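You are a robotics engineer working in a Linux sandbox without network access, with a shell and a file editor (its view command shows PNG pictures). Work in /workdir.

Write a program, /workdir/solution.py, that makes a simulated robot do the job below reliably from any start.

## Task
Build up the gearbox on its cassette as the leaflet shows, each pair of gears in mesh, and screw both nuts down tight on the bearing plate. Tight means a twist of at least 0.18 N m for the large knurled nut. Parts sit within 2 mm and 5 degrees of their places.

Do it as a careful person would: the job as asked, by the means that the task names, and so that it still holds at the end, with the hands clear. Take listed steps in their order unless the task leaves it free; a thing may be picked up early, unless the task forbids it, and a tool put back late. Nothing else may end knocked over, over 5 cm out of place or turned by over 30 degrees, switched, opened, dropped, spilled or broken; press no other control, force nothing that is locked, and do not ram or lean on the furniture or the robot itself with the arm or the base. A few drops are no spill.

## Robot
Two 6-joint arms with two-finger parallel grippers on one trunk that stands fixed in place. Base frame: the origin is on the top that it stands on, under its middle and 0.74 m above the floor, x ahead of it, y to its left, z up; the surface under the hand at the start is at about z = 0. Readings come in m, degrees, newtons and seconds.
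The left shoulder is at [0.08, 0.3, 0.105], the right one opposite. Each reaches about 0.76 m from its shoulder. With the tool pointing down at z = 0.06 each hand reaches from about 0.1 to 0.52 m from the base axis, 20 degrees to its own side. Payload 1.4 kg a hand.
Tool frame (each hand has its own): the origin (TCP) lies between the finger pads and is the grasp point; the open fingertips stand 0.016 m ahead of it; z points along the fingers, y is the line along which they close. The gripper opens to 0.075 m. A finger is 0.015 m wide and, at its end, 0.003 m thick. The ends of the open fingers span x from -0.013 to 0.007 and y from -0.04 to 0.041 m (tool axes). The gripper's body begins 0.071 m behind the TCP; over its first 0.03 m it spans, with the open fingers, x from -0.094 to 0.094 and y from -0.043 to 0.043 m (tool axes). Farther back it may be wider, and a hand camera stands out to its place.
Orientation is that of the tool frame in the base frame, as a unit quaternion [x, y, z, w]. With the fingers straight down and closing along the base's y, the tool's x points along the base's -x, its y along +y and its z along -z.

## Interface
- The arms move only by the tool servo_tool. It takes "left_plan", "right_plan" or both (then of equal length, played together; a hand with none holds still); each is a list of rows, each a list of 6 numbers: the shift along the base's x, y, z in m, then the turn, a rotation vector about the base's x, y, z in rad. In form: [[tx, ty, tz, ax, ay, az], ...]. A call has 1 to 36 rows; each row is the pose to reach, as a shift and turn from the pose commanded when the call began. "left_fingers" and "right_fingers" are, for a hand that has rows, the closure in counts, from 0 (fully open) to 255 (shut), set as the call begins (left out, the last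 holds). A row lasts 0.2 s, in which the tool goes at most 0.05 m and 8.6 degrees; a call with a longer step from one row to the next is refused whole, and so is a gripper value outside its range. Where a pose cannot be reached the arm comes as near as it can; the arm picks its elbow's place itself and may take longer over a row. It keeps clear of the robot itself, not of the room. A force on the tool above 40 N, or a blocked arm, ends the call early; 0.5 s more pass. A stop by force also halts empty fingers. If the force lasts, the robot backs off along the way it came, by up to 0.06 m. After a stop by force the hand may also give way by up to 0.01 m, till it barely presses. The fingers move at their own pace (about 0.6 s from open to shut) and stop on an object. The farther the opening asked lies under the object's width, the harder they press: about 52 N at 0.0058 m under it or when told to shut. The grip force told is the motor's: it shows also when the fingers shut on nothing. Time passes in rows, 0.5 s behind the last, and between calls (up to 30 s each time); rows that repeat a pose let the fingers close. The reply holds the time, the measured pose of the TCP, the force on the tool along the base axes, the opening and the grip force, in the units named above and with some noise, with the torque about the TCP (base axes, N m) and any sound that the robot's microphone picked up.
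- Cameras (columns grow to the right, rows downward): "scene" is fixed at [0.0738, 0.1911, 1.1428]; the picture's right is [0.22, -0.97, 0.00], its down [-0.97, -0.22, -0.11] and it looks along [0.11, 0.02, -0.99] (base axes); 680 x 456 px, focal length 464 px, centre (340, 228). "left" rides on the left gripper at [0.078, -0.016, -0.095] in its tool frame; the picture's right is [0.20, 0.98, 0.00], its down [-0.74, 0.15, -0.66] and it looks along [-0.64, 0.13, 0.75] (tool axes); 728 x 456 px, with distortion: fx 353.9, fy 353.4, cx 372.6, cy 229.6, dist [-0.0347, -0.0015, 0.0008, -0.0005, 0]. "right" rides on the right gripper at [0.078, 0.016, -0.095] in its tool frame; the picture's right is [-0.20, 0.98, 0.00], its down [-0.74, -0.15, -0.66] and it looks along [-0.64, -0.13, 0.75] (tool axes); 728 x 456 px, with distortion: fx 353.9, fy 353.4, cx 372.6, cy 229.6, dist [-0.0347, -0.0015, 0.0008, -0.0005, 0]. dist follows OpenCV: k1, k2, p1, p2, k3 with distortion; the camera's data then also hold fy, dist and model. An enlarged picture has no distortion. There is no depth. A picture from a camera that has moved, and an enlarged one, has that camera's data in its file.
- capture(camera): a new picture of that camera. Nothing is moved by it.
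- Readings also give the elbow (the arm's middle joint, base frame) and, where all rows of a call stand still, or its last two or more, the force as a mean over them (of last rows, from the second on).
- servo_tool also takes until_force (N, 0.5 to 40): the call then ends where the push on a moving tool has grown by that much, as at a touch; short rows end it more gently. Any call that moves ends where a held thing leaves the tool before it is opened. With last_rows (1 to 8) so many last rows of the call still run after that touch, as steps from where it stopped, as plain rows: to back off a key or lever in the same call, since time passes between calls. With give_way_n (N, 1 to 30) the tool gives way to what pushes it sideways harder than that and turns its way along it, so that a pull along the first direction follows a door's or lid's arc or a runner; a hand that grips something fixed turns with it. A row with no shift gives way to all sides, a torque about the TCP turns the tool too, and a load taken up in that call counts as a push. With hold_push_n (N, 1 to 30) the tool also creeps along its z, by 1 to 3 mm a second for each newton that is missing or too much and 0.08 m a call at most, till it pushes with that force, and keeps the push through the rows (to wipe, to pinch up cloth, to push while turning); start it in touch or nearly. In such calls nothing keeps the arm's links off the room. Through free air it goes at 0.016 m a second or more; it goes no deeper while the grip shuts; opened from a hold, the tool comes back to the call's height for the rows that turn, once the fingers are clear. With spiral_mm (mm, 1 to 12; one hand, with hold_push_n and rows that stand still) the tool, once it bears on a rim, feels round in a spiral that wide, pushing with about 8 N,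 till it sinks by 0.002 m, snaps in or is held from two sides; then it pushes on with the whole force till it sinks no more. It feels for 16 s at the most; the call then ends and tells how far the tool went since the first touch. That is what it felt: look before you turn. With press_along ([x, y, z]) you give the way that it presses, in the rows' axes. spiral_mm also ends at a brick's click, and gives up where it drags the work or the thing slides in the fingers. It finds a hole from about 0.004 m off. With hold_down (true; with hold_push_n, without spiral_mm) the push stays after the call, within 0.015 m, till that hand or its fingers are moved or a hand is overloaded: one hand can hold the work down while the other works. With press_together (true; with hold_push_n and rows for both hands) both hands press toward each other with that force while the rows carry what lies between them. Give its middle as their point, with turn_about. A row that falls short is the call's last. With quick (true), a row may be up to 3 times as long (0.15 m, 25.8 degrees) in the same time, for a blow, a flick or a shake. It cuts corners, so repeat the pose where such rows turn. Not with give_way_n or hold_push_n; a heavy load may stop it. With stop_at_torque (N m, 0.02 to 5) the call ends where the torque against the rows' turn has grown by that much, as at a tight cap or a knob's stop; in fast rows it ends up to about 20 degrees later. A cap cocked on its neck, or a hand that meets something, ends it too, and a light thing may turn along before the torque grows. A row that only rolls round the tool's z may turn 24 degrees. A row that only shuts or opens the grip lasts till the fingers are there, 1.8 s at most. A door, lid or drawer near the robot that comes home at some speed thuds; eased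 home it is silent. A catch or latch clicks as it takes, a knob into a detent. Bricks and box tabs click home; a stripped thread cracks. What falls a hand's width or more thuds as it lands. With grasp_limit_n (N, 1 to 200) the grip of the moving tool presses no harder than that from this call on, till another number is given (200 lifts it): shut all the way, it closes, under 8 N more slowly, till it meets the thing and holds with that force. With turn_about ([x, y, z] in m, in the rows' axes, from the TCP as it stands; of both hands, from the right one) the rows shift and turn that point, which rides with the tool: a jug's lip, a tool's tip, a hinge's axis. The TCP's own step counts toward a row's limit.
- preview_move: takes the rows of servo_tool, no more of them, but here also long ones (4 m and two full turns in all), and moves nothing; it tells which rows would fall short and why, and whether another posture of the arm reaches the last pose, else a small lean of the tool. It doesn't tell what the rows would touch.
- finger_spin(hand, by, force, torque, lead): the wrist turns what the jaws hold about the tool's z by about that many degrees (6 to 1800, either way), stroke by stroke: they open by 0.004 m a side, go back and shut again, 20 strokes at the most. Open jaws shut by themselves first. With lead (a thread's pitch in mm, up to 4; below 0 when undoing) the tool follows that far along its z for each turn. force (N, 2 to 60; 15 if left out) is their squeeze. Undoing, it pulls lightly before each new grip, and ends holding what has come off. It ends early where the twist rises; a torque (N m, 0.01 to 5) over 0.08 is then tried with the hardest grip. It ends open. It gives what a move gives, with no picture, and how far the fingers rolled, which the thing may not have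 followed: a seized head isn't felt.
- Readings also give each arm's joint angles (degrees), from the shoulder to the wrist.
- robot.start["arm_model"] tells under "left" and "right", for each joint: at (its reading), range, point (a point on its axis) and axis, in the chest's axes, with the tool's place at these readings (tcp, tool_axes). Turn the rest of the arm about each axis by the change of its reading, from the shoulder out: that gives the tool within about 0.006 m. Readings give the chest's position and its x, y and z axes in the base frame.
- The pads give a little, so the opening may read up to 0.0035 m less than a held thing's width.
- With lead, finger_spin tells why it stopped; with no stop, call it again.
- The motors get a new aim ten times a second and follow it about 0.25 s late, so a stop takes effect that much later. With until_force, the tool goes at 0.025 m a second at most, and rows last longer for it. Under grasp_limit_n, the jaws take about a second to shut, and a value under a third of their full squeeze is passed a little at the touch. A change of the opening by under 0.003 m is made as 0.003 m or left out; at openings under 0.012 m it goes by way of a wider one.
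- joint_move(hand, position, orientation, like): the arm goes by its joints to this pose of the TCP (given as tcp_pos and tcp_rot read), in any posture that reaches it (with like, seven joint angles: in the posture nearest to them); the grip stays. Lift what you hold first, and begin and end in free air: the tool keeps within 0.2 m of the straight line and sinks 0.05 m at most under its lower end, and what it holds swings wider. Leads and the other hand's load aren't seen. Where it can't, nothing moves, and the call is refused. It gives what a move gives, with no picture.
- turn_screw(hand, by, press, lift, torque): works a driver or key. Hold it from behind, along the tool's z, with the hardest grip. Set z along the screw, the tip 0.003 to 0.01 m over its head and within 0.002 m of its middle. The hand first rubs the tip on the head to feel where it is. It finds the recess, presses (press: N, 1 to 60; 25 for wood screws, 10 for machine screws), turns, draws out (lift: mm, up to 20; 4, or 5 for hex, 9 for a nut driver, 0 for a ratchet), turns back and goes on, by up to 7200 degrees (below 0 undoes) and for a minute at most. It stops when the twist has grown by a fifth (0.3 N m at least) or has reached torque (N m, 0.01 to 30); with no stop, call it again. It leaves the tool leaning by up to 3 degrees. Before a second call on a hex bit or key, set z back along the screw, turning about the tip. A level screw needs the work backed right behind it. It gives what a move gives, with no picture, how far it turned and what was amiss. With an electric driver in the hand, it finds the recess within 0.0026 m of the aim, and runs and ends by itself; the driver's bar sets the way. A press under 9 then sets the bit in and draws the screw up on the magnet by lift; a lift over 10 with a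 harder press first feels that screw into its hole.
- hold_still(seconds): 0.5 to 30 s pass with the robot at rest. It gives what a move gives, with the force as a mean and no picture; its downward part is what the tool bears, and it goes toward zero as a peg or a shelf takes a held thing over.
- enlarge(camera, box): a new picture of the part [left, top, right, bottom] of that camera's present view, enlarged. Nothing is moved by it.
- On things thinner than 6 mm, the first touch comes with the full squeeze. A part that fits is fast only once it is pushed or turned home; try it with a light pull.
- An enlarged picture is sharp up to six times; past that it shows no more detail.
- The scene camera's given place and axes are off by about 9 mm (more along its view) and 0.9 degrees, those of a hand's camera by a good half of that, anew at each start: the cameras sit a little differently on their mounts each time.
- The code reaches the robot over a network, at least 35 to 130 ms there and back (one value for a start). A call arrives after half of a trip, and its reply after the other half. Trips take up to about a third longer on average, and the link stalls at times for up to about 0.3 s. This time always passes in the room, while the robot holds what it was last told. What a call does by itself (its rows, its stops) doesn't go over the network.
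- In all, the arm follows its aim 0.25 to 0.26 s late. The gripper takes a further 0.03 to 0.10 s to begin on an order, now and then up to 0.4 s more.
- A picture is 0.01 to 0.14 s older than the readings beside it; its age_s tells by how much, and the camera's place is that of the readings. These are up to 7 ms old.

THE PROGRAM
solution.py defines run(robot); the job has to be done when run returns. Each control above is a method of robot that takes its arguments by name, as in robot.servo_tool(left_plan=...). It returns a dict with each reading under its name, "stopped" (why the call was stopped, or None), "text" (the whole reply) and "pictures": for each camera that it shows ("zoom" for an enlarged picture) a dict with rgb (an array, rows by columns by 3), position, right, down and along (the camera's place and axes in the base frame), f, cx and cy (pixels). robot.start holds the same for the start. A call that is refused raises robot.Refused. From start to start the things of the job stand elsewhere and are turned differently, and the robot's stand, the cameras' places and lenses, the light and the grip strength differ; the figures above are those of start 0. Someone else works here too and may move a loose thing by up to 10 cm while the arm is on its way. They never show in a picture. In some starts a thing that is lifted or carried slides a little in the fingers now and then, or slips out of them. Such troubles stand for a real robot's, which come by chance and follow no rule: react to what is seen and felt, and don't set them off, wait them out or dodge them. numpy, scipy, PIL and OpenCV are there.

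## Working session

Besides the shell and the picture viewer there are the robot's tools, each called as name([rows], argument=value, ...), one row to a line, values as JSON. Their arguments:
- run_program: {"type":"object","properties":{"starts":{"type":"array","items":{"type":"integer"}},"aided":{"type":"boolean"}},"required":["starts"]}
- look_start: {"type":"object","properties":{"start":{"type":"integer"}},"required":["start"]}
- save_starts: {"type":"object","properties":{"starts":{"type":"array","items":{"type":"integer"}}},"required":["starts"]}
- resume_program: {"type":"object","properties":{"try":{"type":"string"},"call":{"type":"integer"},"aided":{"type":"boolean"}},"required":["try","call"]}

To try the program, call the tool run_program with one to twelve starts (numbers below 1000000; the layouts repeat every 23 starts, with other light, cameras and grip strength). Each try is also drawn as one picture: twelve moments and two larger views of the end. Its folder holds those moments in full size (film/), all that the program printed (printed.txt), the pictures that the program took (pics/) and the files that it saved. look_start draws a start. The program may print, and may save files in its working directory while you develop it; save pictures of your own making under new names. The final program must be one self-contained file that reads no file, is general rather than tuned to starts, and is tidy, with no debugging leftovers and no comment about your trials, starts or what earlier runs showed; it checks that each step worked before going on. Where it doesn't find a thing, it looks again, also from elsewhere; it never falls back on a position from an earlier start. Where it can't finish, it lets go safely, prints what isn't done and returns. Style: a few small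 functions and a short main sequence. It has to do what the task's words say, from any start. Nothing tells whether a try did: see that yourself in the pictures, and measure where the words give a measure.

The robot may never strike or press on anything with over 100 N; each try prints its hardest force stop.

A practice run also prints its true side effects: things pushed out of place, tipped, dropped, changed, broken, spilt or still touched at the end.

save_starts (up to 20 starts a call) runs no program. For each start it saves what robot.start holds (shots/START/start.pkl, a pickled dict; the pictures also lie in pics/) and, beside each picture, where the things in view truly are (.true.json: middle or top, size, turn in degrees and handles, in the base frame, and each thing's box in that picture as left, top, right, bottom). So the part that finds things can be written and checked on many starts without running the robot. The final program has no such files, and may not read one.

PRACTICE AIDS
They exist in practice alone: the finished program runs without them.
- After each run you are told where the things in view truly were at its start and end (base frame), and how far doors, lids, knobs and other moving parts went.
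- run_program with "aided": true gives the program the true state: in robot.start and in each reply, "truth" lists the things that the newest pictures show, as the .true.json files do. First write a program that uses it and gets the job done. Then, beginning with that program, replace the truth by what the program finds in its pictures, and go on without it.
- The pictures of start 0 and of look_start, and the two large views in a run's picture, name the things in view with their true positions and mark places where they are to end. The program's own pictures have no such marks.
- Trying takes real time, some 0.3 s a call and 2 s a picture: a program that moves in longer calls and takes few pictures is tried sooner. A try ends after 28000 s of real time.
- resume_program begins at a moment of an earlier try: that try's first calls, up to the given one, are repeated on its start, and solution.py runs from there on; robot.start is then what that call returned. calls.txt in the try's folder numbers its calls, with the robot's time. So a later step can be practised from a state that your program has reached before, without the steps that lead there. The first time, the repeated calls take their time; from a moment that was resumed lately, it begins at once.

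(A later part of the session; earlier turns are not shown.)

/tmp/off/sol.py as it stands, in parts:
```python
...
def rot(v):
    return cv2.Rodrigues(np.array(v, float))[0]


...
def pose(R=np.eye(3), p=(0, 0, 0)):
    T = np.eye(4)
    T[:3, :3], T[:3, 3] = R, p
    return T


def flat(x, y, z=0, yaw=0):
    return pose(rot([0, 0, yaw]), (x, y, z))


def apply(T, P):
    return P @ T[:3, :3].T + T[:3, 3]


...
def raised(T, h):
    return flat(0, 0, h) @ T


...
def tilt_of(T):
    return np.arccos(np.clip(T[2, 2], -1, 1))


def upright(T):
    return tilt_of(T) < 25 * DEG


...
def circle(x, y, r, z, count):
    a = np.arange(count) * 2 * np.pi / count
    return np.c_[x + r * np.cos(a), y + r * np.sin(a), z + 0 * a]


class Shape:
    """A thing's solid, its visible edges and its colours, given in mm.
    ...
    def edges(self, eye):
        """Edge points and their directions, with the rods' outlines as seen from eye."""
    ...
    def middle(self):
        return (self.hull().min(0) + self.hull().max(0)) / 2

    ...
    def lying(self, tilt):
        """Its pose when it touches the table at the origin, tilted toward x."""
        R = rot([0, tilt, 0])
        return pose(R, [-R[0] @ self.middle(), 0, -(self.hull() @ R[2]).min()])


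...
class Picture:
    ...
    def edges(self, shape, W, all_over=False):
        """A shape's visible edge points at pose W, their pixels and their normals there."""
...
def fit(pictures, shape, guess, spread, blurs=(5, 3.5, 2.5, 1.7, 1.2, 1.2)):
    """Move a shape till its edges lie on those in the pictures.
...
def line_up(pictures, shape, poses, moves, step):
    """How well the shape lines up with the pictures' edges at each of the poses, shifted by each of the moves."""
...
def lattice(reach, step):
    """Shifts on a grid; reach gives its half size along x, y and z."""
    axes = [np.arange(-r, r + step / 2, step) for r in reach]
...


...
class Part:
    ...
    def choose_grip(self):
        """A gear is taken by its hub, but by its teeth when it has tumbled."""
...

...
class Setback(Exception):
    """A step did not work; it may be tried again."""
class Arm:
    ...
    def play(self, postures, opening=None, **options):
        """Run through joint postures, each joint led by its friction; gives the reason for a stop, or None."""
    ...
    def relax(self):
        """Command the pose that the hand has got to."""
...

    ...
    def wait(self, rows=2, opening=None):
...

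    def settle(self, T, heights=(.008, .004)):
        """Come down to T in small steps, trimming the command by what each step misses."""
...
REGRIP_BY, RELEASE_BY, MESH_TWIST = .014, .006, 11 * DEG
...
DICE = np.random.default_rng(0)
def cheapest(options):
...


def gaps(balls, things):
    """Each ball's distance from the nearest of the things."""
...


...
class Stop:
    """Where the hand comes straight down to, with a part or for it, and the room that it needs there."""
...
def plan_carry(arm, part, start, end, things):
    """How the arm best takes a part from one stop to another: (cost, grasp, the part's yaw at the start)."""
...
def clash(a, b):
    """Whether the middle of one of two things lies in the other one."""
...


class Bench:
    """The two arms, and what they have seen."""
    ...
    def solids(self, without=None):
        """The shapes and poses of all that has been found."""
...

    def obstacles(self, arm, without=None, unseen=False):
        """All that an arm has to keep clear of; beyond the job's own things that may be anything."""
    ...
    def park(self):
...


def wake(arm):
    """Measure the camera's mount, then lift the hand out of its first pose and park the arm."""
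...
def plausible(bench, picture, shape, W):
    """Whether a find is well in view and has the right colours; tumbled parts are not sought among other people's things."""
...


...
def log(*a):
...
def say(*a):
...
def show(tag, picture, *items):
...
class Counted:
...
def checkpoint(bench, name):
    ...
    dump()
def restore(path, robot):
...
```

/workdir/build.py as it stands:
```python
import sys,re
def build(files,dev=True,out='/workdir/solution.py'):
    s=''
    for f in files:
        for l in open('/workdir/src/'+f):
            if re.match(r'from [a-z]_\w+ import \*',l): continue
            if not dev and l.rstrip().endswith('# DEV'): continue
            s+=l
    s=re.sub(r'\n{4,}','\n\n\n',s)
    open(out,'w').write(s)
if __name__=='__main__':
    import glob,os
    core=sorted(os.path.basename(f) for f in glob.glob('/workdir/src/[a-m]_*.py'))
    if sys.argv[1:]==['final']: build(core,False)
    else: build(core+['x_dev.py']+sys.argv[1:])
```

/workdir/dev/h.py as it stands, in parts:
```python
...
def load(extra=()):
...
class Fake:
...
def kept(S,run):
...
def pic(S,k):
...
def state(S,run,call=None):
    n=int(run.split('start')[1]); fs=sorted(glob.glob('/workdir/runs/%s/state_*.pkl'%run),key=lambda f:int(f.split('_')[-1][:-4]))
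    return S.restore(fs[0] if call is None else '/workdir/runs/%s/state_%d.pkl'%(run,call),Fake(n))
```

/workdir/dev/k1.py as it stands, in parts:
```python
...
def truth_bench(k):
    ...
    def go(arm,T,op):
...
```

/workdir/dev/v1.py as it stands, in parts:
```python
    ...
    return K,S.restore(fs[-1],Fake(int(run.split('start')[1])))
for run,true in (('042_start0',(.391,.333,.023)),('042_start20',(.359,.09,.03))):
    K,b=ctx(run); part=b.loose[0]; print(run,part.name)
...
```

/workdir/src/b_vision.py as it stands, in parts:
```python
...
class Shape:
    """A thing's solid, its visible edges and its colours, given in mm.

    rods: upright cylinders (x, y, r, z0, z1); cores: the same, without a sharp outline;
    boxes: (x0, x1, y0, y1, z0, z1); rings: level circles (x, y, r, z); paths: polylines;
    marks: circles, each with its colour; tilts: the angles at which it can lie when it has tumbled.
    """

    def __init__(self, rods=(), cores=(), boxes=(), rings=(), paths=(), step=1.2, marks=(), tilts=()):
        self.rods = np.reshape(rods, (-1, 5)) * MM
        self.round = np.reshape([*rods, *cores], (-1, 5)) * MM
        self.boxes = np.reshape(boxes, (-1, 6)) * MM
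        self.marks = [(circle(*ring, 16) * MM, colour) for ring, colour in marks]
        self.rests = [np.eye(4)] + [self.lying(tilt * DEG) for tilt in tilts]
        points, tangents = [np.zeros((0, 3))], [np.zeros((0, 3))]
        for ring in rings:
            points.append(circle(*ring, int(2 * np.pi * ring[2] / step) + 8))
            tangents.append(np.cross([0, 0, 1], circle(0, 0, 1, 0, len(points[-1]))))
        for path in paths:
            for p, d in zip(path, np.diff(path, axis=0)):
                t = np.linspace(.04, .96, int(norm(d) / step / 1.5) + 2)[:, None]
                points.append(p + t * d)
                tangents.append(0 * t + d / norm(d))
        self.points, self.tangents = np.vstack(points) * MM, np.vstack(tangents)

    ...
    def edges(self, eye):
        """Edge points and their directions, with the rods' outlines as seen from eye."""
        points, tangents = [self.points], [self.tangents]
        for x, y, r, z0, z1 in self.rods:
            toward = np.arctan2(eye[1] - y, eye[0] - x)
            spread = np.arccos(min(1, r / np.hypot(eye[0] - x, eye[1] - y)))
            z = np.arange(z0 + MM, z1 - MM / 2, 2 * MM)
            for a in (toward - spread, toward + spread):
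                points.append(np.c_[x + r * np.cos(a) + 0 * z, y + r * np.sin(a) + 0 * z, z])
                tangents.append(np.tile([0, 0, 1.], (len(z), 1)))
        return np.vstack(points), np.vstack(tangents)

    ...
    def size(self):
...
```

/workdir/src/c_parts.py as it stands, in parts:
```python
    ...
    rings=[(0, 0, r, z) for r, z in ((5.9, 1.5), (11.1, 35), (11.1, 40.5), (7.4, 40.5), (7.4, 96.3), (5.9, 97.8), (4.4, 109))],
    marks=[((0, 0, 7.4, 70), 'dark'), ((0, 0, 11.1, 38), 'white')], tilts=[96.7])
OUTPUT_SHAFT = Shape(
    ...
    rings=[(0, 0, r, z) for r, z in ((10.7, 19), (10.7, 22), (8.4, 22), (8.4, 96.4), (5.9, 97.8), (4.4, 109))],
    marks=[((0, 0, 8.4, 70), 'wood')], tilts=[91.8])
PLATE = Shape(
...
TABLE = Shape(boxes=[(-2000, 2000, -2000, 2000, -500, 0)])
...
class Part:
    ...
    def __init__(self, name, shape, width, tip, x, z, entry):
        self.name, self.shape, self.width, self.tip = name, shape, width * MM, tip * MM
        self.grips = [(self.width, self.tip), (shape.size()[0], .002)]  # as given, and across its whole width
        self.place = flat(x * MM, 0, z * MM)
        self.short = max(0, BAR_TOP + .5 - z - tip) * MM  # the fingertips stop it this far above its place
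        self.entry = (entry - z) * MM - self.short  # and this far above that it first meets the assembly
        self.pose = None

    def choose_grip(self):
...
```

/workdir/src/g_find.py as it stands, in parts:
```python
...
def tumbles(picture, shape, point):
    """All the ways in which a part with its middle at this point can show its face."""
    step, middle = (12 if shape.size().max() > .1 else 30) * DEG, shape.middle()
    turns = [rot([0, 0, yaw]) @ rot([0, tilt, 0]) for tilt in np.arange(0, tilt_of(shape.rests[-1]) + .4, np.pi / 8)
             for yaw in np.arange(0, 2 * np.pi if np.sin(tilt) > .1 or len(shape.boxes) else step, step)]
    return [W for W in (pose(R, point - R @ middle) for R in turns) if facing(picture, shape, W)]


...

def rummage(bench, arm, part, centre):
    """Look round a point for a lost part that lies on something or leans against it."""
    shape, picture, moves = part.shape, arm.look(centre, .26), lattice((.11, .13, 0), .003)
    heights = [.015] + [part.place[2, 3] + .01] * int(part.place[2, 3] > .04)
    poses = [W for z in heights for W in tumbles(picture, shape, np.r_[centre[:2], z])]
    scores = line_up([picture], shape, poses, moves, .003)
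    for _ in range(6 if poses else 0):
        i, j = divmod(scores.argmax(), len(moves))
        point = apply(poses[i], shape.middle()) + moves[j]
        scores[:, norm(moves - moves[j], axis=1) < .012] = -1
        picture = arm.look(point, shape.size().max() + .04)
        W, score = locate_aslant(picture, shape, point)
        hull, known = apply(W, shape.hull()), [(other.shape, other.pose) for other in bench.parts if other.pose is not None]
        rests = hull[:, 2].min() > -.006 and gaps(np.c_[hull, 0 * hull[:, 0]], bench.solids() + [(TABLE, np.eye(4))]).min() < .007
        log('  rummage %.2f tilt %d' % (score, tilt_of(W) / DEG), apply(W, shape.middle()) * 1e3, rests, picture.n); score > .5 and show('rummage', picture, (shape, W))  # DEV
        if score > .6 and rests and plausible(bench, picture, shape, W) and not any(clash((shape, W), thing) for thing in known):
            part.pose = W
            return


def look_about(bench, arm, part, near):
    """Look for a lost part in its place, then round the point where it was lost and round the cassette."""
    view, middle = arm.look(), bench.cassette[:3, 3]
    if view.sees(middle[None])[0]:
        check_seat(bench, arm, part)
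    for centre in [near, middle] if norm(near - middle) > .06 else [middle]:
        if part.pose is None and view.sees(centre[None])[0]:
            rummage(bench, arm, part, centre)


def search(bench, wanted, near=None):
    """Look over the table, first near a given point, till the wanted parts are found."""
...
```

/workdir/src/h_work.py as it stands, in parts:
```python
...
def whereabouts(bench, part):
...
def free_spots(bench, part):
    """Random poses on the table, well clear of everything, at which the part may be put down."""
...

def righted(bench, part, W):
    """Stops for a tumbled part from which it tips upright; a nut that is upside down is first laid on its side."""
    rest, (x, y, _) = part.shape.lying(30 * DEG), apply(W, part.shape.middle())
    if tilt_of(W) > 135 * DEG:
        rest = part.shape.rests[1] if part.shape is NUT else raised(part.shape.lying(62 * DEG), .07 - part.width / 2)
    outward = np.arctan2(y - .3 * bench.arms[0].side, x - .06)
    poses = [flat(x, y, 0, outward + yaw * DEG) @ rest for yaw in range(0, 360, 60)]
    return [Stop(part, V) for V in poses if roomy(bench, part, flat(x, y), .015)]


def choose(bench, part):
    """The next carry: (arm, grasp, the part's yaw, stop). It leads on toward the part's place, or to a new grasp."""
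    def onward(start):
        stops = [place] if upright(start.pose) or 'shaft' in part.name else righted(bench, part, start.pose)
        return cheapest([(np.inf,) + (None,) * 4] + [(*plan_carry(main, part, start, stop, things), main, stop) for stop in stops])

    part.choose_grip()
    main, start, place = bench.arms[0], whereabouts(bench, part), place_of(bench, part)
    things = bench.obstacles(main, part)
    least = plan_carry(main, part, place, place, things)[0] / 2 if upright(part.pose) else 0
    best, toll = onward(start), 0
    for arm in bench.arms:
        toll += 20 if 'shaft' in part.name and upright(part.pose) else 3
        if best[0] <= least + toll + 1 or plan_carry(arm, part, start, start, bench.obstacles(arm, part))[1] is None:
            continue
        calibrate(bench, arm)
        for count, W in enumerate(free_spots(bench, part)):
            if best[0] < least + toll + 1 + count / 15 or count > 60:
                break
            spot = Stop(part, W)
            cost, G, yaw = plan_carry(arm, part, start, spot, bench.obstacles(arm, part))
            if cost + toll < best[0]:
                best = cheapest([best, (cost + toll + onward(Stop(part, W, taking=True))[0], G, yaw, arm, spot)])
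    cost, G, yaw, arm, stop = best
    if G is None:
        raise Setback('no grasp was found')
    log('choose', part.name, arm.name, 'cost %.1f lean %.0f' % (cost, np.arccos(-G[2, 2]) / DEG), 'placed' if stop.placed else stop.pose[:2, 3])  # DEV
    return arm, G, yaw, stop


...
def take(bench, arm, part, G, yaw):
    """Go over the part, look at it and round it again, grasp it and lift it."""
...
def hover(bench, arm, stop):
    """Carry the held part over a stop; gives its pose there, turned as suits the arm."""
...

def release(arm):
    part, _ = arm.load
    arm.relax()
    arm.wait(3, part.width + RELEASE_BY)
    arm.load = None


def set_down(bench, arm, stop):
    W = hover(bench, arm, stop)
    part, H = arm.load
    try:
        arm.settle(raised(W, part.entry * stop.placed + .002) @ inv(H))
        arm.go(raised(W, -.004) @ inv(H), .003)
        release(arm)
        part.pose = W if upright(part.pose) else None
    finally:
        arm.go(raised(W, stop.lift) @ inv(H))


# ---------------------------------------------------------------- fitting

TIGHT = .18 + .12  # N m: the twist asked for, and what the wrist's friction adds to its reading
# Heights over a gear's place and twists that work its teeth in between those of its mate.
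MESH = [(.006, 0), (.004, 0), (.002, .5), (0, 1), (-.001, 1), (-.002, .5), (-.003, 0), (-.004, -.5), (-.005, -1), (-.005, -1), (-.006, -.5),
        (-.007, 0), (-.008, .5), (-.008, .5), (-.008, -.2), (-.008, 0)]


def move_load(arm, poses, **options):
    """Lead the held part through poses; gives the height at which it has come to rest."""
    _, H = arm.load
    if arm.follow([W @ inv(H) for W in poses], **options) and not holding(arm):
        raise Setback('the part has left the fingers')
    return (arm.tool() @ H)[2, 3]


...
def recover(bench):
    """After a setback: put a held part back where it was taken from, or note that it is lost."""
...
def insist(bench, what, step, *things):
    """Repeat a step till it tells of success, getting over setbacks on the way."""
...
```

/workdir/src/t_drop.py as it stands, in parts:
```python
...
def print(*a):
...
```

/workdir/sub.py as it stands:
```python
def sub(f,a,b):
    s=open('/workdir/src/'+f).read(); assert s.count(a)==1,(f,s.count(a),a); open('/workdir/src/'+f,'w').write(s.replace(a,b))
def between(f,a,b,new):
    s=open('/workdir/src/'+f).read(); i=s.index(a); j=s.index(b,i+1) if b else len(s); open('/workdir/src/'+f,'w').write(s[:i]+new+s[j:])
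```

```bash
cd /workdir && cat > dev/v2.py <<'E'
from h import *
S=load(); from numpy.linalg import inv,norm
DEG=S.DEG
def ctx(run):
    K,_=kept(S,run)
    fs=sorted(glob.glob('/workdir/runs/%s/state_*.pkl'%run),key=lambda f:int(f.split('_')[-1][:-4]))
    return K,S.restore(fs[-1],Fake(int(run.split('start')[1])))
ims=[]
for run,true,n in (('042_start0',(.391,.333,.023),132),('042_start20',(.359,.09,.03),150)):
    K,b=ctx(run); part=b.loose[0]; k=K[n-1]; p=pic(S,k); shape=part.shape; middle=shape.middle()
    print(k['at'],k['size'],p.f,p.pose[:3,3])
    point=np.array(true)
    poses=[S.pose(R,point-R@middle) for R in [S.rot([0,0,y*DEG])@S.rot([0,t*DEG,0]) for t in (80,90,100) for y in range(0,360,4)]]
    moves=S.lattice((.012,.012,0),.0015)
    for step in (.003,.0015):
        sc=S.line_up([p],shape,poses,moves,step); i,j=divmod(sc.argmax(),len(moves)); print(step,sc.max(),i//90,i%90*4,moves[j])
    W=S.flat(*moves[j])@poses[i]
    W2,_,score=S.fit([p],shape,W,[.015]*3+[.2]*3,(10,7,5,3.5,2.5,1.7,1.2,1.2)); print('fit',score,S.tilt_of(W2)/DEG,S.apply(W2,middle),S.plausible(b,p,shape,W2))
    im=p.rgb[...,::-1].copy(); im[p.free==0]//=2
    for X,c in ((W,(255,255,0)),(W2,(0,255,0))):
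        for u in p.edges(shape,X)[1]: cv2.circle(im,tuple(int(v) for v in u),1,c,-1)
    ims.append(im)
cv2.imwrite('/workdir/view/m.png',np.hstack(ims))
E
cd dev && time timeout 570 python3 v2.py
```

```text
[0.44 0.33 0.  ] 0.26 604.8 [0.35 0.41 0.39]
0.003 0.17969521746045794 2 192 [-0.    0.01  0.  ]
0.0015 0.15643864465993035 2 180 [-0.  0.  0.]
fit 0.4697804886038414 100.65183743264056 [0.39 0.33 0.02] True
[0.32 0.11 0.  ] 0.26 690.2 [0.39 0.29 0.4 ]
0.003 0.21975340457261847 1 156 [-0.01 -0.    0.  ]
0.0015 0.1899783833429537 1 160 [-0.01 -0.    0.  ]
fit 0.21717916778435878 75.76919781207854 [0.35 0.1  0.06] True
real	0m5.758s
user	0m5.568s
sys	0m0.144s
```

View /workdir/view/m.png

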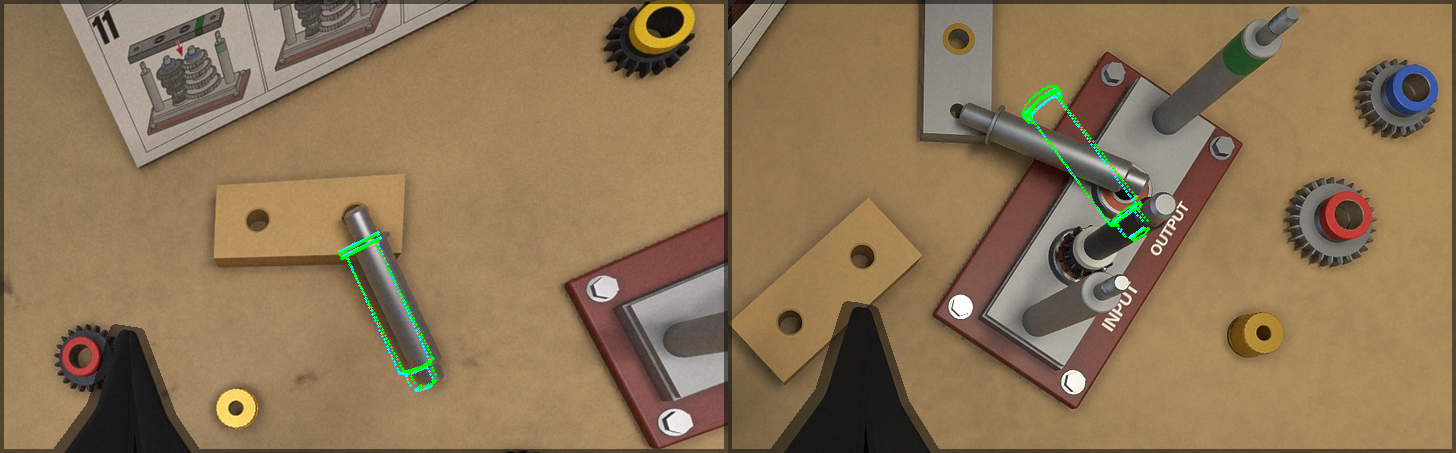

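```bash
cd /workdir && cat > dev/v3.py <<'E'
from k1 import *
b=truth_bench(0); arm=b.arms[0]
things=[(S.TABLE,np.eye(4))]
for p in b.loose:
    if 'gear' not in p.name: continue
    out=[]
    p.pose=S.flat(.33,.3,0)@p.shape.rests[2]; p.choose_grip()
    for tilt in (60,65,70,74):
        res=None
        for h in np.arange(0,.08,.005):
            for r in (.2,.26,.32,.38):
                W=S.flat(.06+r,.3,0)@p.shape.rests[2]; start=S.Stop(p,W,taking=True)
                for yaw in range(0,360,90):
                    stop=S.Stop(p,S.flat(.06+r,.3,h,yaw*DEG)@p.shape.lying(tilt*DEG))
                    c,G,y=S.plan_carry(arm,p,start,stop,things)
                    if c<10 and (res is None or c<res[3]): res=(round(h*1e3),r,yaw,round(c,1),round(np.arctan2(G[0,2],-G[2,2])/DEG))
            if res: break
        out.append((tilt,res))
    print(p.name,round(p.width*1e3),out,flush=True)
    if p.name.startswith('yellow in'): break
E
cd dev && time timeout 570 python3 v3.py
```

```text
white output gear 70 [(60, (60, 0.38, 0, np.float64(3.0), 142)), (65, (35, 0.38, 0, np.float64(4.5), 138)), (70, (30, 0.38, 0, np.float64(2.8), 140)), (74, (10, 0.26, 270, np.float64(2.8), -131))]
yellow output gear 62 [(60, (60, 0.38, 0, np.float64(4.2), 142)), (65, (40, 0.38, 0, np.float64(4.1), 138)), (70, (15, 0.2, 90, np.float64(5.4), -129)), (74, (15, 0.26, 90, np.float64(2.5), -131))]
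yellow input gear 38 [(60, (75, 0.38, 0, np.float64(2.7), 142)), (65, (50, 0.38, 0, np.float64(4.4), 138)), (70, (45, 0.38, 0, np.float64(2.8), 140)), (74, (25, 0.26, 270, np.float64(2.9), -131))]
real	2m32.789s
user	2m31.735s
sys	0m0.112s
```

```bash
cd /workdir && cat > dev/v4.py <<'E'
from h import *
S=load(); from numpy.linalg import inv,norm
DEG=S.DEG
def ctx(run):
    K,_=kept(S,run)
    fs=sorted(glob.glob('/workdir/runs/%s/state_*.pkl'%run),key=lambda f:int(f.split('_')[-1][:-4]))
    return K,S.restore(fs[-1],Fake(int(run.split('start')[1])))
def variant(step,foot):
    rods=[(0, 0, 10.7, 19, 22), (0, 0, 8.4, 22, 96.4), (0, 0, 5.9, 96.4, 107.5)]
    return S.Shape(rods=rods+[(0,0,5.9,1,19)]*foot, cores=[(0, 0, 5.9, 0, 19)]*(1-foot), step=step,
    rings=[(0, 0, r, z) for r, z in ((10.7, 19), (10.7, 22), (8.4, 22), (8.4, 96.4), (5.9, 97.8), (4.4, 109))][::1 if step<5 else 10])
for run,true,ns in (('042_start0',(.391,.333,.023),(132,144,156,185)),('042_start20',(.359,.09,.03),(150,162,174))):
  K,b=ctx(run)
  for n in ns:
    k=K[n-1]; p=pic(S,k); out=[]
    for shape in (variant(1.2,0),variant(4,1),variant(50,1)):
        middle=shape.middle(); point=np.array(true)
        poses=[S.pose(R,point-R@middle) for R in [S.rot([0,0,y*DEG])@S.rot([0,t*DEG,0]) for t in (90,) for y in range(0,360,4)]]
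        moves=S.lattice((.018,.018,0),.0015)
        sc=S.line_up([p],shape,poses,moves,.0015); i,j=divmod(sc.argmax(),len(moves))
        W=S.flat(*moves[j])@poses[i]
        W2,_,score=S.fit([p],shape,W,[.015]*3+[.2]*3,(5,3.5,2.5,1.7,1.2,1.2))
        out.append('%.2f y%d fit %.2f t%d %s'%(sc.max(),i*4,score,S.tilt_of(W2)/DEG,(S.apply(W2,middle)*1e3).round()))
    print(n,k['size'],' | '.join(out))
E
cd dev && time timeout 570 python3 v4.py
```

```text
132 0.26 0.14 y188 fit 0.36 t95 [391. 335.  16.] | 0.24 y180 fit 0.43 t94 [392. 331.  10.] | 0.46 y180 fit 0.45 t93 [389. 332.  13.]
144 0.26 0.19 y72 fit 0.26 t85 [407. 349.  25.] | 0.28 y4 fit 0.31 t89 [411. 324.  19.] | 0.43 y184 fit 0.42 t91 [406. 324.  20.]
156 0.26 0.20 y192 fit 0.59 t96 [391. 332.  16.] | 0.31 y192 fit 0.64 t93 [390. 330.  21.] | 0.49 y192 fit 0.75 t92 [389. 329.  22.]
185 0.26 0.18 y100 fit 0.33 t85 [375. 349.  26.] | 0.23 y4 fit 0.36 t91 [386. 326.  13.] | 0.39 y184 fit 0.48 t98 [394. 328.   6.]
150 0.26 0.28 y340 fit 0.33 t93 [340.  90.  30.] | 0.25 y192 fit 0.67 t85 [363.  95.  36.] | 0.45 y192 fit 0.77 t87 [362.  93.  33.]
162 0.26 0.27 y352 fit 0.34 t92 [374. 102.  27.] | 0.25 y4 fit 0.30 t88 [374.  98.  35.] | 0.45 y188 fit 0.40 t92 [360.  94.  22.]
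174 0.26 0.23 y4 fit 0.50 t89 [355. 105.  29.] | 0.21 y8 fit 0.35 t89 [356. 105.  30.] | 0.39 y16 fit 0.40 t91 [378. 105.  27.]
real	0m18.093s
user	0m17.996s
sys	0m0.089s
```

```bash
cd /workdir && cat src/t_flip.py; ls runs/042_start5/state_* runs/041_start86/state_*; grep -n "=====" runs/042_start5/log.txt | tail -4;  grep -n "=====" runs/041_start86/log.txt
```

```text
def tumble(bench, part, tilt):
    arm = bench.arms[0]; part.width, part.tip = part.grips['gear' in part.name]
    start, things = whereabouts(bench, part), bench.obstacles(arm, part); best = (np.inf, None, None, None)
    for n, W in zip(range(25), free_spots(bench, part)):
        stop = Stop(part, flat(W[0, 3], W[1, 3], 0, DICE.uniform(0, 6.3)) @ part.shape.lying(tilt * DEG))
        best = cheapest([best, (*plan_carry(arm, part, start, stop, things), stop)])
        if best[0] < 2.5: break
    cost, G, yaw, stop = best; say('TUMBLE', part.name, tilt, round(cost, 1), stop and stop.pose[:2, 3].round(3))
    if cost > 9: return False
    take(bench, arm, part, G, yaw); set_down(bench, arm, stop)
    part.pose = stop.pose if tilt < 120 else flat(*stop.pose[:2, 3]) @ part.shape.rests[2]
    part.forget = True
    return True
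def run(robot):
    robot = Counted(robot); bench = Bench(robot); rng = np.random.default_rng(int(robot.start['pictures']['scene']['rgb'].sum()))
    for arm in bench.arms: wake(arm)
    insist(bench, 'survey', survey)
    def near(p): return norm(p.pose[:2, 3] - [.06, .3 * bench.arms[0].side])
    gears = sorted([p for p in bench.loose if 'gear' in p.name and p.pose is not None], key=lambda p: abs(near(p) - .3))
    for part, tilts in ((bench.loose[-1], [96]), (bench.loose[-2], [96, 160]), (gears[0], [90, 165]), (gears[1], [90, 165]), (bench.loose[0], [90])):
        try:
            for tilt in tilts:
                if not tumble(bench, part, tilt): break
        except Setback as why:
            say('tumble failed', why); recover(bench)
    try:
        for part in [p for p in bench.loose if getattr(p, 'forget', 0)]:
            def right(bench, part):
                if part.pose is None: search(bench, [part], getattr(part, 'was', None)); say('FOUND', part.name, part.pose is not None and round(tilt_of(part.pose) / DEG))
                if part.pose is None: part.n = getattr(part, 'n', 0) + 1; return True
                if upright(part.pose): return True
                arm, G, yaw, stop = choose(bench, part); take(bench, arm, part, G, yaw); set_down(bench, arm, stop); part.was = stop.pose[:3, 3]
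            part.was = part.pose[:3, 3] if part.pose is not None else None; part.pose = None
            insist(bench, part.name, right, part)
    except Setback as why: say('STOP', why)
    bench.park(); checkpoint(bench, 'END')
runs/041_start86/state_105.pkl
runs/041_start86/state_141.pkl
runs/041_start86/state_169.pkl
runs/041_start86/state_193.pkl
runs/041_start86/state_225.pkl
runs/041_start86/state_258.pkl
runs/041_start86/state_292.pkl
runs/041_start86/state_327.pkl
runs/041_start86/state_366.pkl
runs/041_start86/state_391.pkl
runs/041_start86/state_4.pkl
runs/041_start86/state_422.pkl
runs/041_start86/state_447.pkl
runs/041_start86/state_544.pkl
runs/041_start86/state_643.pkl
runs/041_start86/state_644.pkl
runs/041_start86/state_80.pkl
runs/042_start5/state_118.pkl
runs/042_start5/state_165.pkl
runs/042_start5/state_264.pkl
runs/042_start5/state_389.pkl
runs/042_start5/state_4.pkl
runs/042_start5/state_483.pkl
runs/042_start5/state_5195.pkl
runs/042_start5/state_5196.pkl
runs/042_start5/state_529.pkl
runs/042_start5/state_581.pkl
runs/042_start5/state_73.pkl
677:===== yellow input gear call 529 t 892.3 cpu 330
751:===== red output gear call 581 t 970.7 cpu 344
1170:===== parking call 5195 t 2428.3 cpu 885
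1173:===== END call 5196 t 2433.9 cpu 886
5:===== survey call 4 t 11.1 cpu 1
120:===== bearing call 80 t 164.1 cpu 48
155:===== bearing call 105 t 204.2 cpu 52
195:===== input shaft call 141 t 248.7 cpu 63
231:===== output shaft call 169 t 281.5 cpu 66
264:===== white output gear call 193 t 312.7 cpu 69
302:===== yellow output gear call 225 t 356.0 cpu 73
343:===== yellow input gear call 258 t 399.5 cpu 78
382:===== red output gear call 292 t 441.5 cpu 82
420:===== red input gear call 327 t 495.3 cpu 92
458:===== blue output gear call 366 t 544.7 cpu 98
492:===== blue input gear call 391 t 581.5 cpu 102
530:===== plate call 422 t 618.3 cpu 106
566:===== nut call 447 t 651.3 cpu 110
690:===== nut call 544 t 886.0 cpu 116
814:===== parking call 643 t 1140.4 cpu 124
817:===== END call 644 t 1146.5 cpu 124
```

```bash
cd /workdir && python3 - <<'E'
from sub import *
# slender shapes
sub('b_vision.py','''    marks: circles, each with its colour; tilts: the angles at which it can lie when it has tumbled.
''','''    marks: circles, each with its colour; tilts: the angles at which it can lie when it has tumbled;
    slender: from the side it is known by its outline more than by its rings.
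''')
sub('b_vision.py','step=1.2, marks=(), tilts=()):\n','step=1.2, marks=(), tilts=(), slender=False):\n        self.slender = slender\n')
sub('b_vision.py','''        points, tangents = [self.points], [self.tangents]
        for x, y, r, z0, z1 in self.rods:
''','''        side_on = self.slender and abs(eye[2] - .05) < .45 * norm(eye[:2])
        points, tangents = ([entries[::8 if side_on else 1]] for entries in (self.points, self.tangents))
        for x, y, r, z0, z1 in self.round if side_on else self.rods:
''')
sub('c_parts.py',"tilts=[96.7])","tilts=[96.7], slender=True)")
sub('c_parts.py',"tilts=[91.8])","tilts=[91.8], slender=True)")
sub('c_parts.py',"        self.pose = None\n","        self.pose, self.set_downs = None, 0\n")
# rummage
sub('g_find.py',"step, middle = (12 if shape.size().max() > .1 else 30) * DEG","step, middle = (6 if shape.size().max() > .1 else 30) * DEG")
sub('g_find.py','''    heights = [.015]''','''    for u in np.vstack([picture.edges(*thing)[1] for thing in bench.solids()]).astype(int):
        cv2.circle(picture.free, u.tolist(), 5, 0, -1)
    heights = [.015]''')
between('g_find.py',"        hull, known = apply(W, shape.hull())","def look_about",'''        log('  rummage %.2f tilt %d' % (score, tilt_of(W) / DEG), apply(W, shape.middle()) * 1e3, supported(bench, shape, W), picture.n); score > .5 and show('rummage', picture, (shape, W))  # DEV
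        if score > .6 and supported(bench, shape, W) and plausible(bench, picture, shape, W):
            part.pose = W
            return


''')
sub('g_find.py','''def rummage(''','''def supported(bench, shape, W):
    """Whether a part at W would rest on something, without being sunk in it or in the place of another part."""
    hull = apply(W, shape.hull())
    free = gaps(np.c_[hull, np.zeros(len(hull))], bench.solids() + [(TABLE, np.eye(4))])
    taken = any(clash((shape, W), (part.shape, part.pose)) for part in bench.parts if part.pose is not None)
    return hull[:, 2].min() > -.006 and free.min() < .007 and np.mean((free == 0) & (hull[:, 2] > 0)) < .4 and not taken


def rummage(''')
# righting
between('h_work.py','def righted(','    outward =','''def righted(bench, part, W):
    """Stops for a tumbled part from which it tips upright; what is upside down is first set on its edge."""
    rest = part.shape.rests[1] if tilt_of(W) > 125 * DEG else part.shape.lying(30 * DEG)
    x, y, _ = apply(W, part.shape.middle())
''')
sub('h_work.py','''    best, toll = onward(start), 0
''','''    best, toll = onward(start), 2 * part.set_downs ** 2
''')
sub('h_work.py','''    if G is None:
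        raise Setback('no grasp was found')''','''    if G is None:
        part.pose = None
        raise Setback('no grasp was found')''')
between('h_work.py','def release(arm)','# ---------------------------------------------------------------- fitting','''def release(arm):
    part, _ = arm.load
    arm.relax()
    arm.wait(3, part.width + RELEASE_BY)
    arm.load = None


def tip_over(arm, W):
    """Hold a gear that stands on its edge lightly and draw it back, so that it pivots toward its flat side."""
    part, H = arm.load
    try:
        arm.play([arm.goal] * 4, 0, grasp_limit_n=6)
        arm.go(flat(*-.42 * part.width * W[:2, 2], -.008) @ W @ inv(H), .003)
        release(arm)
    finally:
        arm.play([arm.goal], grasp_limit_n=200)


def set_down(bench, arm, stop):
    W = hover(bench, arm, stop)
    part, H = arm.load
    try:
        arm.settle(raised(W, part.entry * stop.placed + .002) @ inv(H))
        arm.go(raised(W, -.004) @ inv(H), .003)
        if 'gear' in part.name and abs(W[2, 2]) < .2:
            tip_over(arm, W)
        else:
            release(arm)
        part.pose, part.set_downs = W if upright(part.pose) else None, part.set_downs + 1
    finally:
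        arm.go(raised(W, stop.lift) @ inv(H))


''')
E
cat > src/t_flip.py <<'E'
_tip = tip_over
def tumble(bench, part, tilt):
    global tip_over
    arm = bench.arms[0]; part.width, part.tip = part.grips['gear' in part.name]
    start, things = whereabouts(bench, part), bench.obstacles(arm, part); best = (np.inf, None, None, None)
    for n, W in zip(range(25), free_spots(bench, part)):
        stop = Stop(part, flat(W[0, 3], W[1, 3], 0, DICE.uniform(0, 6.3)) @ part.shape.lying(tilt * DEG))
        best = cheapest([best, (*plan_carry(arm, part, start, stop, things), stop)])
        if best[0] < 2.5: break
    cost, G, yaw, stop = best; say('TUMBLE', part.name, tilt, round(cost, 1), stop and stop.pose[:2, 3].round(3))
    if cost > 9: return False
    def other(arm, W):
        part, H = arm.load
        arm.play([arm.goal] * 4, 0, grasp_limit_n=6)
        arm.go(flat(*.25 * part.width * W[:2, 2], -.008) @ W @ inv(H), .003)
        release(arm); arm.play([arm.goal], grasp_limit_n=200)
    tip_over = other
    try: take(bench, arm, part, G, yaw); set_down(bench, arm, stop)
    finally: tip_over = _tip
    part.pose = stop.pose if tilt < 120 and 'gear' not in part.name else flat(*stop.pose[:2, 3]) @ part.shape.rests[2]
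    part.forget = True; part.set_downs = 0
    return True
def run(robot):
    robot = Counted(robot); bench = Bench(robot)
    for arm in bench.arms: wake(arm)
    insist(bench, 'survey', survey)
    def near(p): return norm(p.pose[:2, 3] - [.06, .3 * bench.arms[0].side])
    gears = sorted([p for p in bench.loose if 'gear' in p.name and p.pose is not None], key=lambda p: abs(near(p) - .3))
    for part, tilts in ((bench.loose[-1], [96]), (bench.loose[-2], [96, 160]), (gears[0], [90]), (gears[1], [90]), (gears[2], [90])):
        try:
            for tilt in tilts:
                if not tumble(bench, part, tilt): break
        except Setback as why:
            say('tumble failed', why); recover(bench)
    for part in [p for p in bench.loose if getattr(p, 'forget', 0)]:
        try:
            def right(bench, part):
                if part.pose is None: search(bench, [part], getattr(part, 'was', None)); say('FOUND', part.name, part.pose is not None and round(tilt_of(part.pose) / DEG))
                if part.pose is None: return True
                if upright(part.pose): return True
                part.was = part.pose[:3, 3]
                arm, G, yaw, stop = choose(bench, part); take(bench, arm, part, G, yaw); set_down(bench, arm, stop); part.was = stop.pose[:3, 3]
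            part.was = part.pose[:3, 3] if part.pose is not None else None; part.pose = None
            insist(bench, part.name, right, part)
        except Setback as why: say('STOP', why)
    bench.park(); checkpoint(bench, 'END')
E
cat > dev/v3.py <<'E'
from k1 import *
b=truth_bench(0); arm=b.arms[0]
things=[(S.TABLE,np.eye(4))]
for p in b.loose[4:8]+b.loose[-1:]:
    p.pose=S.flat(.33,.3,0)@p.shape.rests[2]; p.choose_grip(); out=[]
    for r in (.2,.26,.32,.38,.44):
        W=S.flat(.06+r,.3,0)@p.shape.rests[2]; start=S.Stop(p,W,taking=True)
        res=[]
        for yaw in range(0,360,60):
            stop=S.Stop(p,S.flat(.06+r,.3,0,yaw*DEG)@p.shape.rests[1])
            c,G,y=S.plan_carry(arm,p,start,stop,things)
            if G is not None: res.append((round(float(c),1),yaw,round(np.arctan2(G[0,2],-G[2,2])/DEG)))
        out.append(min(res) if res else None)
    print(p.name,round(p.width*1e3),out,flush=True)
E
cd dev && time python3 v3.py
```

```text
white output gear 70 [(0.6, 60, -135), (0.5, 60, -135), (0.6, 60, -135), (0.6, 60, -135), (0.6, 60, -135)]
yellow output gear 62 [(0.6, 60, -135), (0.5, 60, -135), (0.6, 60, -135), (0.6, 60, -135), (0.6, 60, -135)]
yellow input gear 38 [(1.5, 60, -131), (1.4, 0, 139), (1.4, 0, 139), (1.4, 0, 139), (1.4, 0, 139)]
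red output gear 54 [(0.7, 60, -135), (0.6, 60, -135), (0.7, 60, -135), (0.7, 60, -135), (0.7, 60, -135)]
nut 23 [(1.6, 60, -134), (1.2, 0, 142), (1.3, 0, 142), (1.3, 0, 142), (1.4, 0, 142)]
real	0m12.849s
user	0m12.622s
sys	0m0.105s
```

```bash
cd /workdir; python3 build.py t_flip.py && python3 -m pyflakes solution.py 2>&1 | head
```

```text
python3.13: No module named pyflakes
```

run_program(starts=[0,13,5,20], aided=true)

```text
start 0: the program ran to its end; ended at 1576 s after 2666 calls; force stops 0; side effects: none; picture: runs/043_start0/film.png
truly, at the start (base frame, m): ball bearing middle [0.159, 0.415, 0.005], turned -167.0 degrees; ball bearing middle [0.274, 0.02, 0.005], turned 62.0 degrees; input shaft middle [0.365, 0.303, 0.054], turned -17.0 degrees; output shaft middle [0.446, 0.334, 0.059], turned -115.0 degrees; white banded output gear middle [0.44, 0.036, 0.01], turned -121.0 degrees; yellow banded output gear middle [0.18, -0.101, 0.01], turned 68.0 degrees; yellow banded input gear middle [0.461, 0.164, 0.01], turned -123.0 degrees; red banded output gear middle [0.383, -0.112, 0.01], turned 109.0 degrees; red banded input gear middle [0.443, 0.515, 0.01], turned -26.0 degrees; blue banded output gear middle [0.175, 0.208, 0.01], turned -126.0 degrees; bearing plate middle [0.552, -0.146, 0.006], turned -97.0 degrees; large knurled nut middle [0.371, 0.439, 0.008], turned -44.0 degrees; large knurled nut middle [0.329, -0.041, 0.008], turned 131.0 degrees; shaft block middle [0.457, 0.359, 0.012], turned -115.0 degrees; gearbox leaflet middle [0.623, 0.217, 0.133], turned -93.0 degrees; blue relay middle [0.294, 0.608, 0.022], turned -90.0 degrees
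truly, at the end (base frame, m): ball bearing middle [0.274, 0.02, 0.005], turned 62.0 degrees; input shaft middle [0.295, 0.334, 0.012], turned -64.0 degrees; output shaft middle [0.456, 0.333, 0.059], turned -109.0 degrees; white banded output gear middle [0.444, 0.037, 0.01], turned -124.0 degrees; yellow banded input gear middle [0.131, 0.537, 0.01], turned -26.0 degrees; red banded output gear middle [0.383, -0.112, 0.01], turned 109.0 degrees; red banded input gear middle [0.443, 0.515, 0.01], turned -26.0 degrees; blue banded output gear middle [0.175, 0.208, 0.01], turned -126.0 degrees; blue banded input gear middle [0.317, 0.41, 0.01], turned 8.0 degrees; bearing plate middle [0.552, -0.146, 0.006], turned -97.0 degrees; large knurled nut middle [0.371, 0.439, 0.008], turned -44.0 degrees; large knurled nut middle [0.329, -0.041, 0.008], turned 131.0 degrees
TUMBLE nut 96 inf None
TUMBLE nut 96 inf None
TUMBLE blue input gear 90 2.0 [0.34 0.37]
TUMBLE yellow output gear 90 2.1 [ 0.18 -0.13]
TUMBLE yellow input gear 90 3.2 [0.14 0.5 ]
FOUND yellow output gear 180
yellow output gear: the left arm was stopped on its way; trying again
FOUND yellow output gear 180
FOUND yellow output gear 180
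FOUND yellow output gear 0
FOUND yellow input gear 180
yellow input gear: the part is not where it was; trying again
FOUND yellow input gear 180
yellow input gear: the part is not where it was; trying again
FOUND yellow input gear 180
yellow input gear: the part is not where it was; trying again
FOUND yellow input gear 180
FOUND yellow input gear 180
yellow input gear: the part is not where it was; trying again
FOUND yellow input gear 180
yellow input gear: the part is not where it was; trying again
FOUND yellow input gear 180
yellow input gear: the part is not where it was; trying again
FOUND yellow input gear 180
yellow input gear: the part is not where it was; trying again
FOUND yellow input gear 180
yellow input gear: the part is not where it was; trying again
FOUND yellow input gear 180
yellow input gear: the part is not where it was; trying again
STOP yellow input gear: too many tries
FOUND blue input gear 180
FOUND blue input gear 180
FOUND blue input gear 180
FOUND blue input gear 180
FOUND blue input gear 180
blue input gear: the part is not where it was; trying again
FOUND blue input gear 180
FOUND blue input gear 180
blue input gear: the fingers have missed their grip; trying again
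FOUND blue input gear 180
FOUND blue input gear 180
STOP blue input gear: too many tries

start 13: the program ran to its end; ended at 782 s after 464 calls; force stops 0; side effects: none; picture: runs/043_start13/film.png
truly, at the start (base frame, m): ball bearing middle [0.12, -0.091, 0.005], turned 42.0 degrees; ball bearing middle [0.369, -0.394, 0.005], turned 79.0 degrees; input shaft middle [0.222, -0.259, 0.054], turned 104.0 degrees; output shaft middle [0.415, -0.249, 0.059], turned -98.0 degrees; white banded output gear middle [0.119, -0.517, 0.01], turned 12.0 degrees; yellow banded output gear middle [0.158, -0.728, 0.01], turned 72.0 degrees; yellow banded input gear middle [0.205, -0.012, 0.01], turned -160.0 degrees; red banded input gear middle [0.368, -0.031, 0.01], turned -52.0 degrees; blue banded output gear middle [0.144, -0.199, 0.01], turned -167.0 degrees; blue banded input gear middle [0.223, -0.168, 0.01], turned -16.0 degrees; bearing plate middle [0.307, -0.624, 0.006], turned 127.0 degrees; large knurled nut middle [0.394, -0.308, 0.008], turned -73.0 degrees; large knurled nut middle [0.387, -0.453, 0.008], turned -47.0 degrees; shaft block middle [0.418, -0.222, 0.012], turned -98.0 degrees; fuse panel leaflet middle [0.541, 0.288, 0.133], turned -90.0 degrees; gearbox leaflet middle [0.578, -0.375, 0.133], turned -88.0 degrees
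truly, at the end (base frame, m): ball bearing middle [0.12, -0.091, 0.005], turned 42.0 degrees; ball bearing middle [0.369, -0.394, 0.005], turned 79.0 degrees; input shaft middle [0.222, -0.259, 0.054], turned 104.0 degrees; output shaft middle [0.415, -0.249, 0.059], turned -98.0 degrees; white banded output gear middle [0.302, -0.147, 0.01], turned 143.0 degrees; yellow banded output gear middle [0.158, -0.728, 0.01], turned 72.0 degrees; yellow banded input gear middle [0.205, -0.012, 0.01], turned -160.0 degrees; red banded output gear middle [0.151, -0.384, 0.01], turned -61.0 degrees; red banded input gear middle [0.368, -0.031, 0.01], turned -52.0 degrees; blue banded output gear middle [0.144, -0.199, 0.01], turned -167.0 degrees; blue banded input gear middle [0.167, -0.573, 0.01], turned -84.0 degrees; bearing plate middle [0.307, -0.624, 0.006], turned 127.0 degrees; large knurled nut middle [0.394, -0.308, 0.008], turned -73.0 degrees; large knurled nut middle [0.387, -0.453, 0.008], turned -47.0 degrees
TUMBLE nut 96 inf None
TUMBLE nut 96 inf None
TUMBLE yellow input gear 90 12.9 [ 0.17 -0.29]
TUMBLE white output gear 90 2.4 [ 0.34 -0.14]
TUMBLE blue input gear 90 2.4 [ 0.18 -0.57]
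FOUND white output gear 180
FOUND white output gear 0
FOUND blue input gear 90
FOUND blue input gear 0

start 5: the program ran to its end; ended at 1045 s after 1241 calls; force stops 0; side effects: none; picture: runs/043_start5/film.png
truly, at the start (base frame, m): ball bearing middle [0.202, -0.034, 0.005], turned 170.0 degrees; ball bearing middle [0.422, 0.361, 0.005], turned -72.0 degrees; output shaft middle [0.413, 0.149, 0.059], turned -72.0 degrees; white banded output gear middle [0.131, 0.087, 0.01], turned -113.0 degrees; yellow banded output gear middle [0.302, -0.087, 0.01], turned -105.0 degrees; yellow banded input gear middle [0.438, 0.46, 0.01], turned 110.0 degrees; red banded output gear middle [0.399, -0.199, 0.01], turned 15.0 degrees; red banded input gear middle [0.363, 0.277, 0.01], turned -77.0 degrees; blue banded output gear middle [0.198, -0.207, 0.01], turned -169.0 degrees; blue banded input gear middle [0.259, 0.317, 0.01], turned -72.0 degrees; bearing plate middle [0.453, -0.058, 0.006], turned 95.0 degrees; large knurled nut middle [0.428, 0.074, 0.008], turned -43.0 degrees; shaft block middle [0.405, 0.175, 0.012], turned -72.0 degrees; gearbox leaflet middle [0.602, 0.199, 0.133], turned -89.0 degrees; blue relay middle [0.294, 0.558, 0.022], turned -90.0 degrees; ignition module middle [0.377, 0.598, 0.031], turned -90.0 degrees
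truly, at the end (base frame, m): ball bearing middle [0.202, -0.034, 0.005], turned 170.0 degrees; ball bearing middle [0.422, 0.361, 0.005], turned -72.0 degrees; input shaft middle [0.178, 0.178, 0.054], turned -29.0 degrees; output shaft middle [0.413, 0.149, 0.059], turned -72.0 degrees; white banded output gear middle [0.336, 0.351, 0.01], turned -65.0 degrees; yellow banded output gear middle [0.302, -0.087, 0.01], turned -105.0 degrees; yellow banded input gear middle [0.438, 0.46, 0.01], turned 110.0 degrees; red banded output gear middle [0.399, -0.199, 0.01], turned 15.0 degrees; red banded input gear middle [0.063, -0.119, 0.01], turned 79.0 degrees; blue banded output gear middle [0.198, -0.207, 0.01], turned -169.0 degrees; blue banded input gear middle [0.262, 0.315, 0.01], turned -72.0 degrees; bearing plate middle [0.453, -0.058, 0.006], turned 95.0 degrees; large knurled nut middle [0.144, 0.247, 0.008], turned -109.0 degrees; large knurled nut middle [0.428, 0.074, 0.008], turned -43.0 degrees
TUMBLE nut 96 inf None
TUMBLE nut 96 inf None
TUMBLE red input gear 90 3.4 [0.22 0.24]
TUMBLE white output gear 90 1.8 [0.39 0.29]
TUMBLE blue input gear 90 2.5 [0.25 0.45]
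tumble failed the left arm could not reach
FOUND white output gear 180
FOUND white output gear 0
FOUND red input gear 180
FOUND red input gear 180
FOUND red input gear 180
FOUND red input gear 180
FOUND red input gear 180
FOUND red input gear 180
FOUND red input gear 180
FOUND red input gear 180
red input gear: no free way for the left arm; trying again
FOUND red input gear 180
FOUND red input gear 180
STOP red input gear: too many tries

start 20: the program ran to its end; ended at 1208 s after 1337 calls; force stops 0; side effects: none; picture: runs/043_start20/film.png
truly, at the start (base frame, m): ball bearing middle [0.354, 0.496, 0.005], turned 67.0 degrees; ball bearing middle [0.146, 0.089, 0.005], turned -94.0 degrees; input shaft middle [0.44, 0.318, 0.054], turned 131.0 degrees; output shaft middle [0.415, 0.198, 0.059], turned -102.0 degrees; white banded output gear middle [0.335, -0.114, 0.01], turned -95.0 degrees; yellow banded output gear middle [0.341, -0.283, 0.01], turned 163.0 degrees; yellow banded input gear middle [0.423, 0.408, 0.01], turned 69.0 degrees; red banded output gear middle [0.192, 0.017, 0.01], turned -43.0 degrees; red banded input gear middle [0.25, 0.255, 0.01], turned -23.0 degrees; blue banded output gear middle [0.197, -0.073, 0.01], turned -118.0 degrees; blue banded input gear middle [0.295, 0.331, 0.01], turned 102.0 degrees; bearing plate middle [0.452, 0.034, 0.006], turned -58.0 degrees; large knurled nut middle [0.204, 0.34, 0.008], turned 140.0 degrees; large knurled nut middle [0.196, 0.103, 0.008], turned 99.0 degrees; shaft block middle [0.42, 0.225, 0.012], turned -102.0 degrees; gearbox leaflet middle [0.631, 0.108, 0.133], turned -90.0 degrees
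truly, at the end (base frame, m): ball bearing middle [0.354, 0.496, 0.005], turned 67.0 degrees; ball bearing middle [0.146, 0.089, 0.005], turned -94.0 degrees; input shaft middle [0.44, 0.318, 0.054], turned 131.0 degrees; output shaft middle [0.415, 0.198, 0.059], turned -102.0 degrees; white banded output gear middle [0.335, -0.114, 0.01], turned -95.0 degrees; yellow banded output gear middle [0.341, -0.283, 0.01], turned 163.0 degrees; yellow banded input gear middle [0.431, 0.379, 0.01], turned -39.0 degrees; red banded output gear middle [0.113, 0.007, 0.01], turned -40.0 degrees; red banded input gear middle [0.254, 0.255, 0.01], turned -19.0 degrees; blue banded output gear middle [0.197, -0.073, 0.01], turned -118.0 degrees; blue banded input gear middle [0.188, 0.477, 0.026], turned -99.0 degrees; bearing plate middle [0.452, 0.034, 0.006], turned -58.0 degrees; large knurled nut middle [0.204, 0.34, 0.008], turned 140.0 degrees; large knurled nut middle [0.196, 0.103, 0.008], turned 99.0 degrees
TUMBLE nut 96 inf None
TUMBLE nut 96 inf None
TUMBLE red output gear 90 1.3 [0.19 0.4 ]
tumble failed the part is not where it was
TUMBLE blue input gear 90 1.9 [0.17 0.5 ]
TUMBLE yellow input gear 90 3.3 [0.14 0.16]
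FOUND yellow input gear 180
yellow input gear: the part is not where it was; trying again
FOUND yellow input gear 180
yellow input gear: the part is not where it was; trying again
FOUND yellow input gear 180
FOUND yellow input gear 180
FOUND yellow input gear 180
yellow input gear: the part is not where it was; trying again
FOUND yellow input gear 180
FOUND yellow input gear 180
FOUND yellow input gear 180
FOUND yellow input gear 180
FOUND yellow input gear 180
STOP yellow input gear: too many tries
FOUND blue input gear 180
FOUND blue input gear False
```

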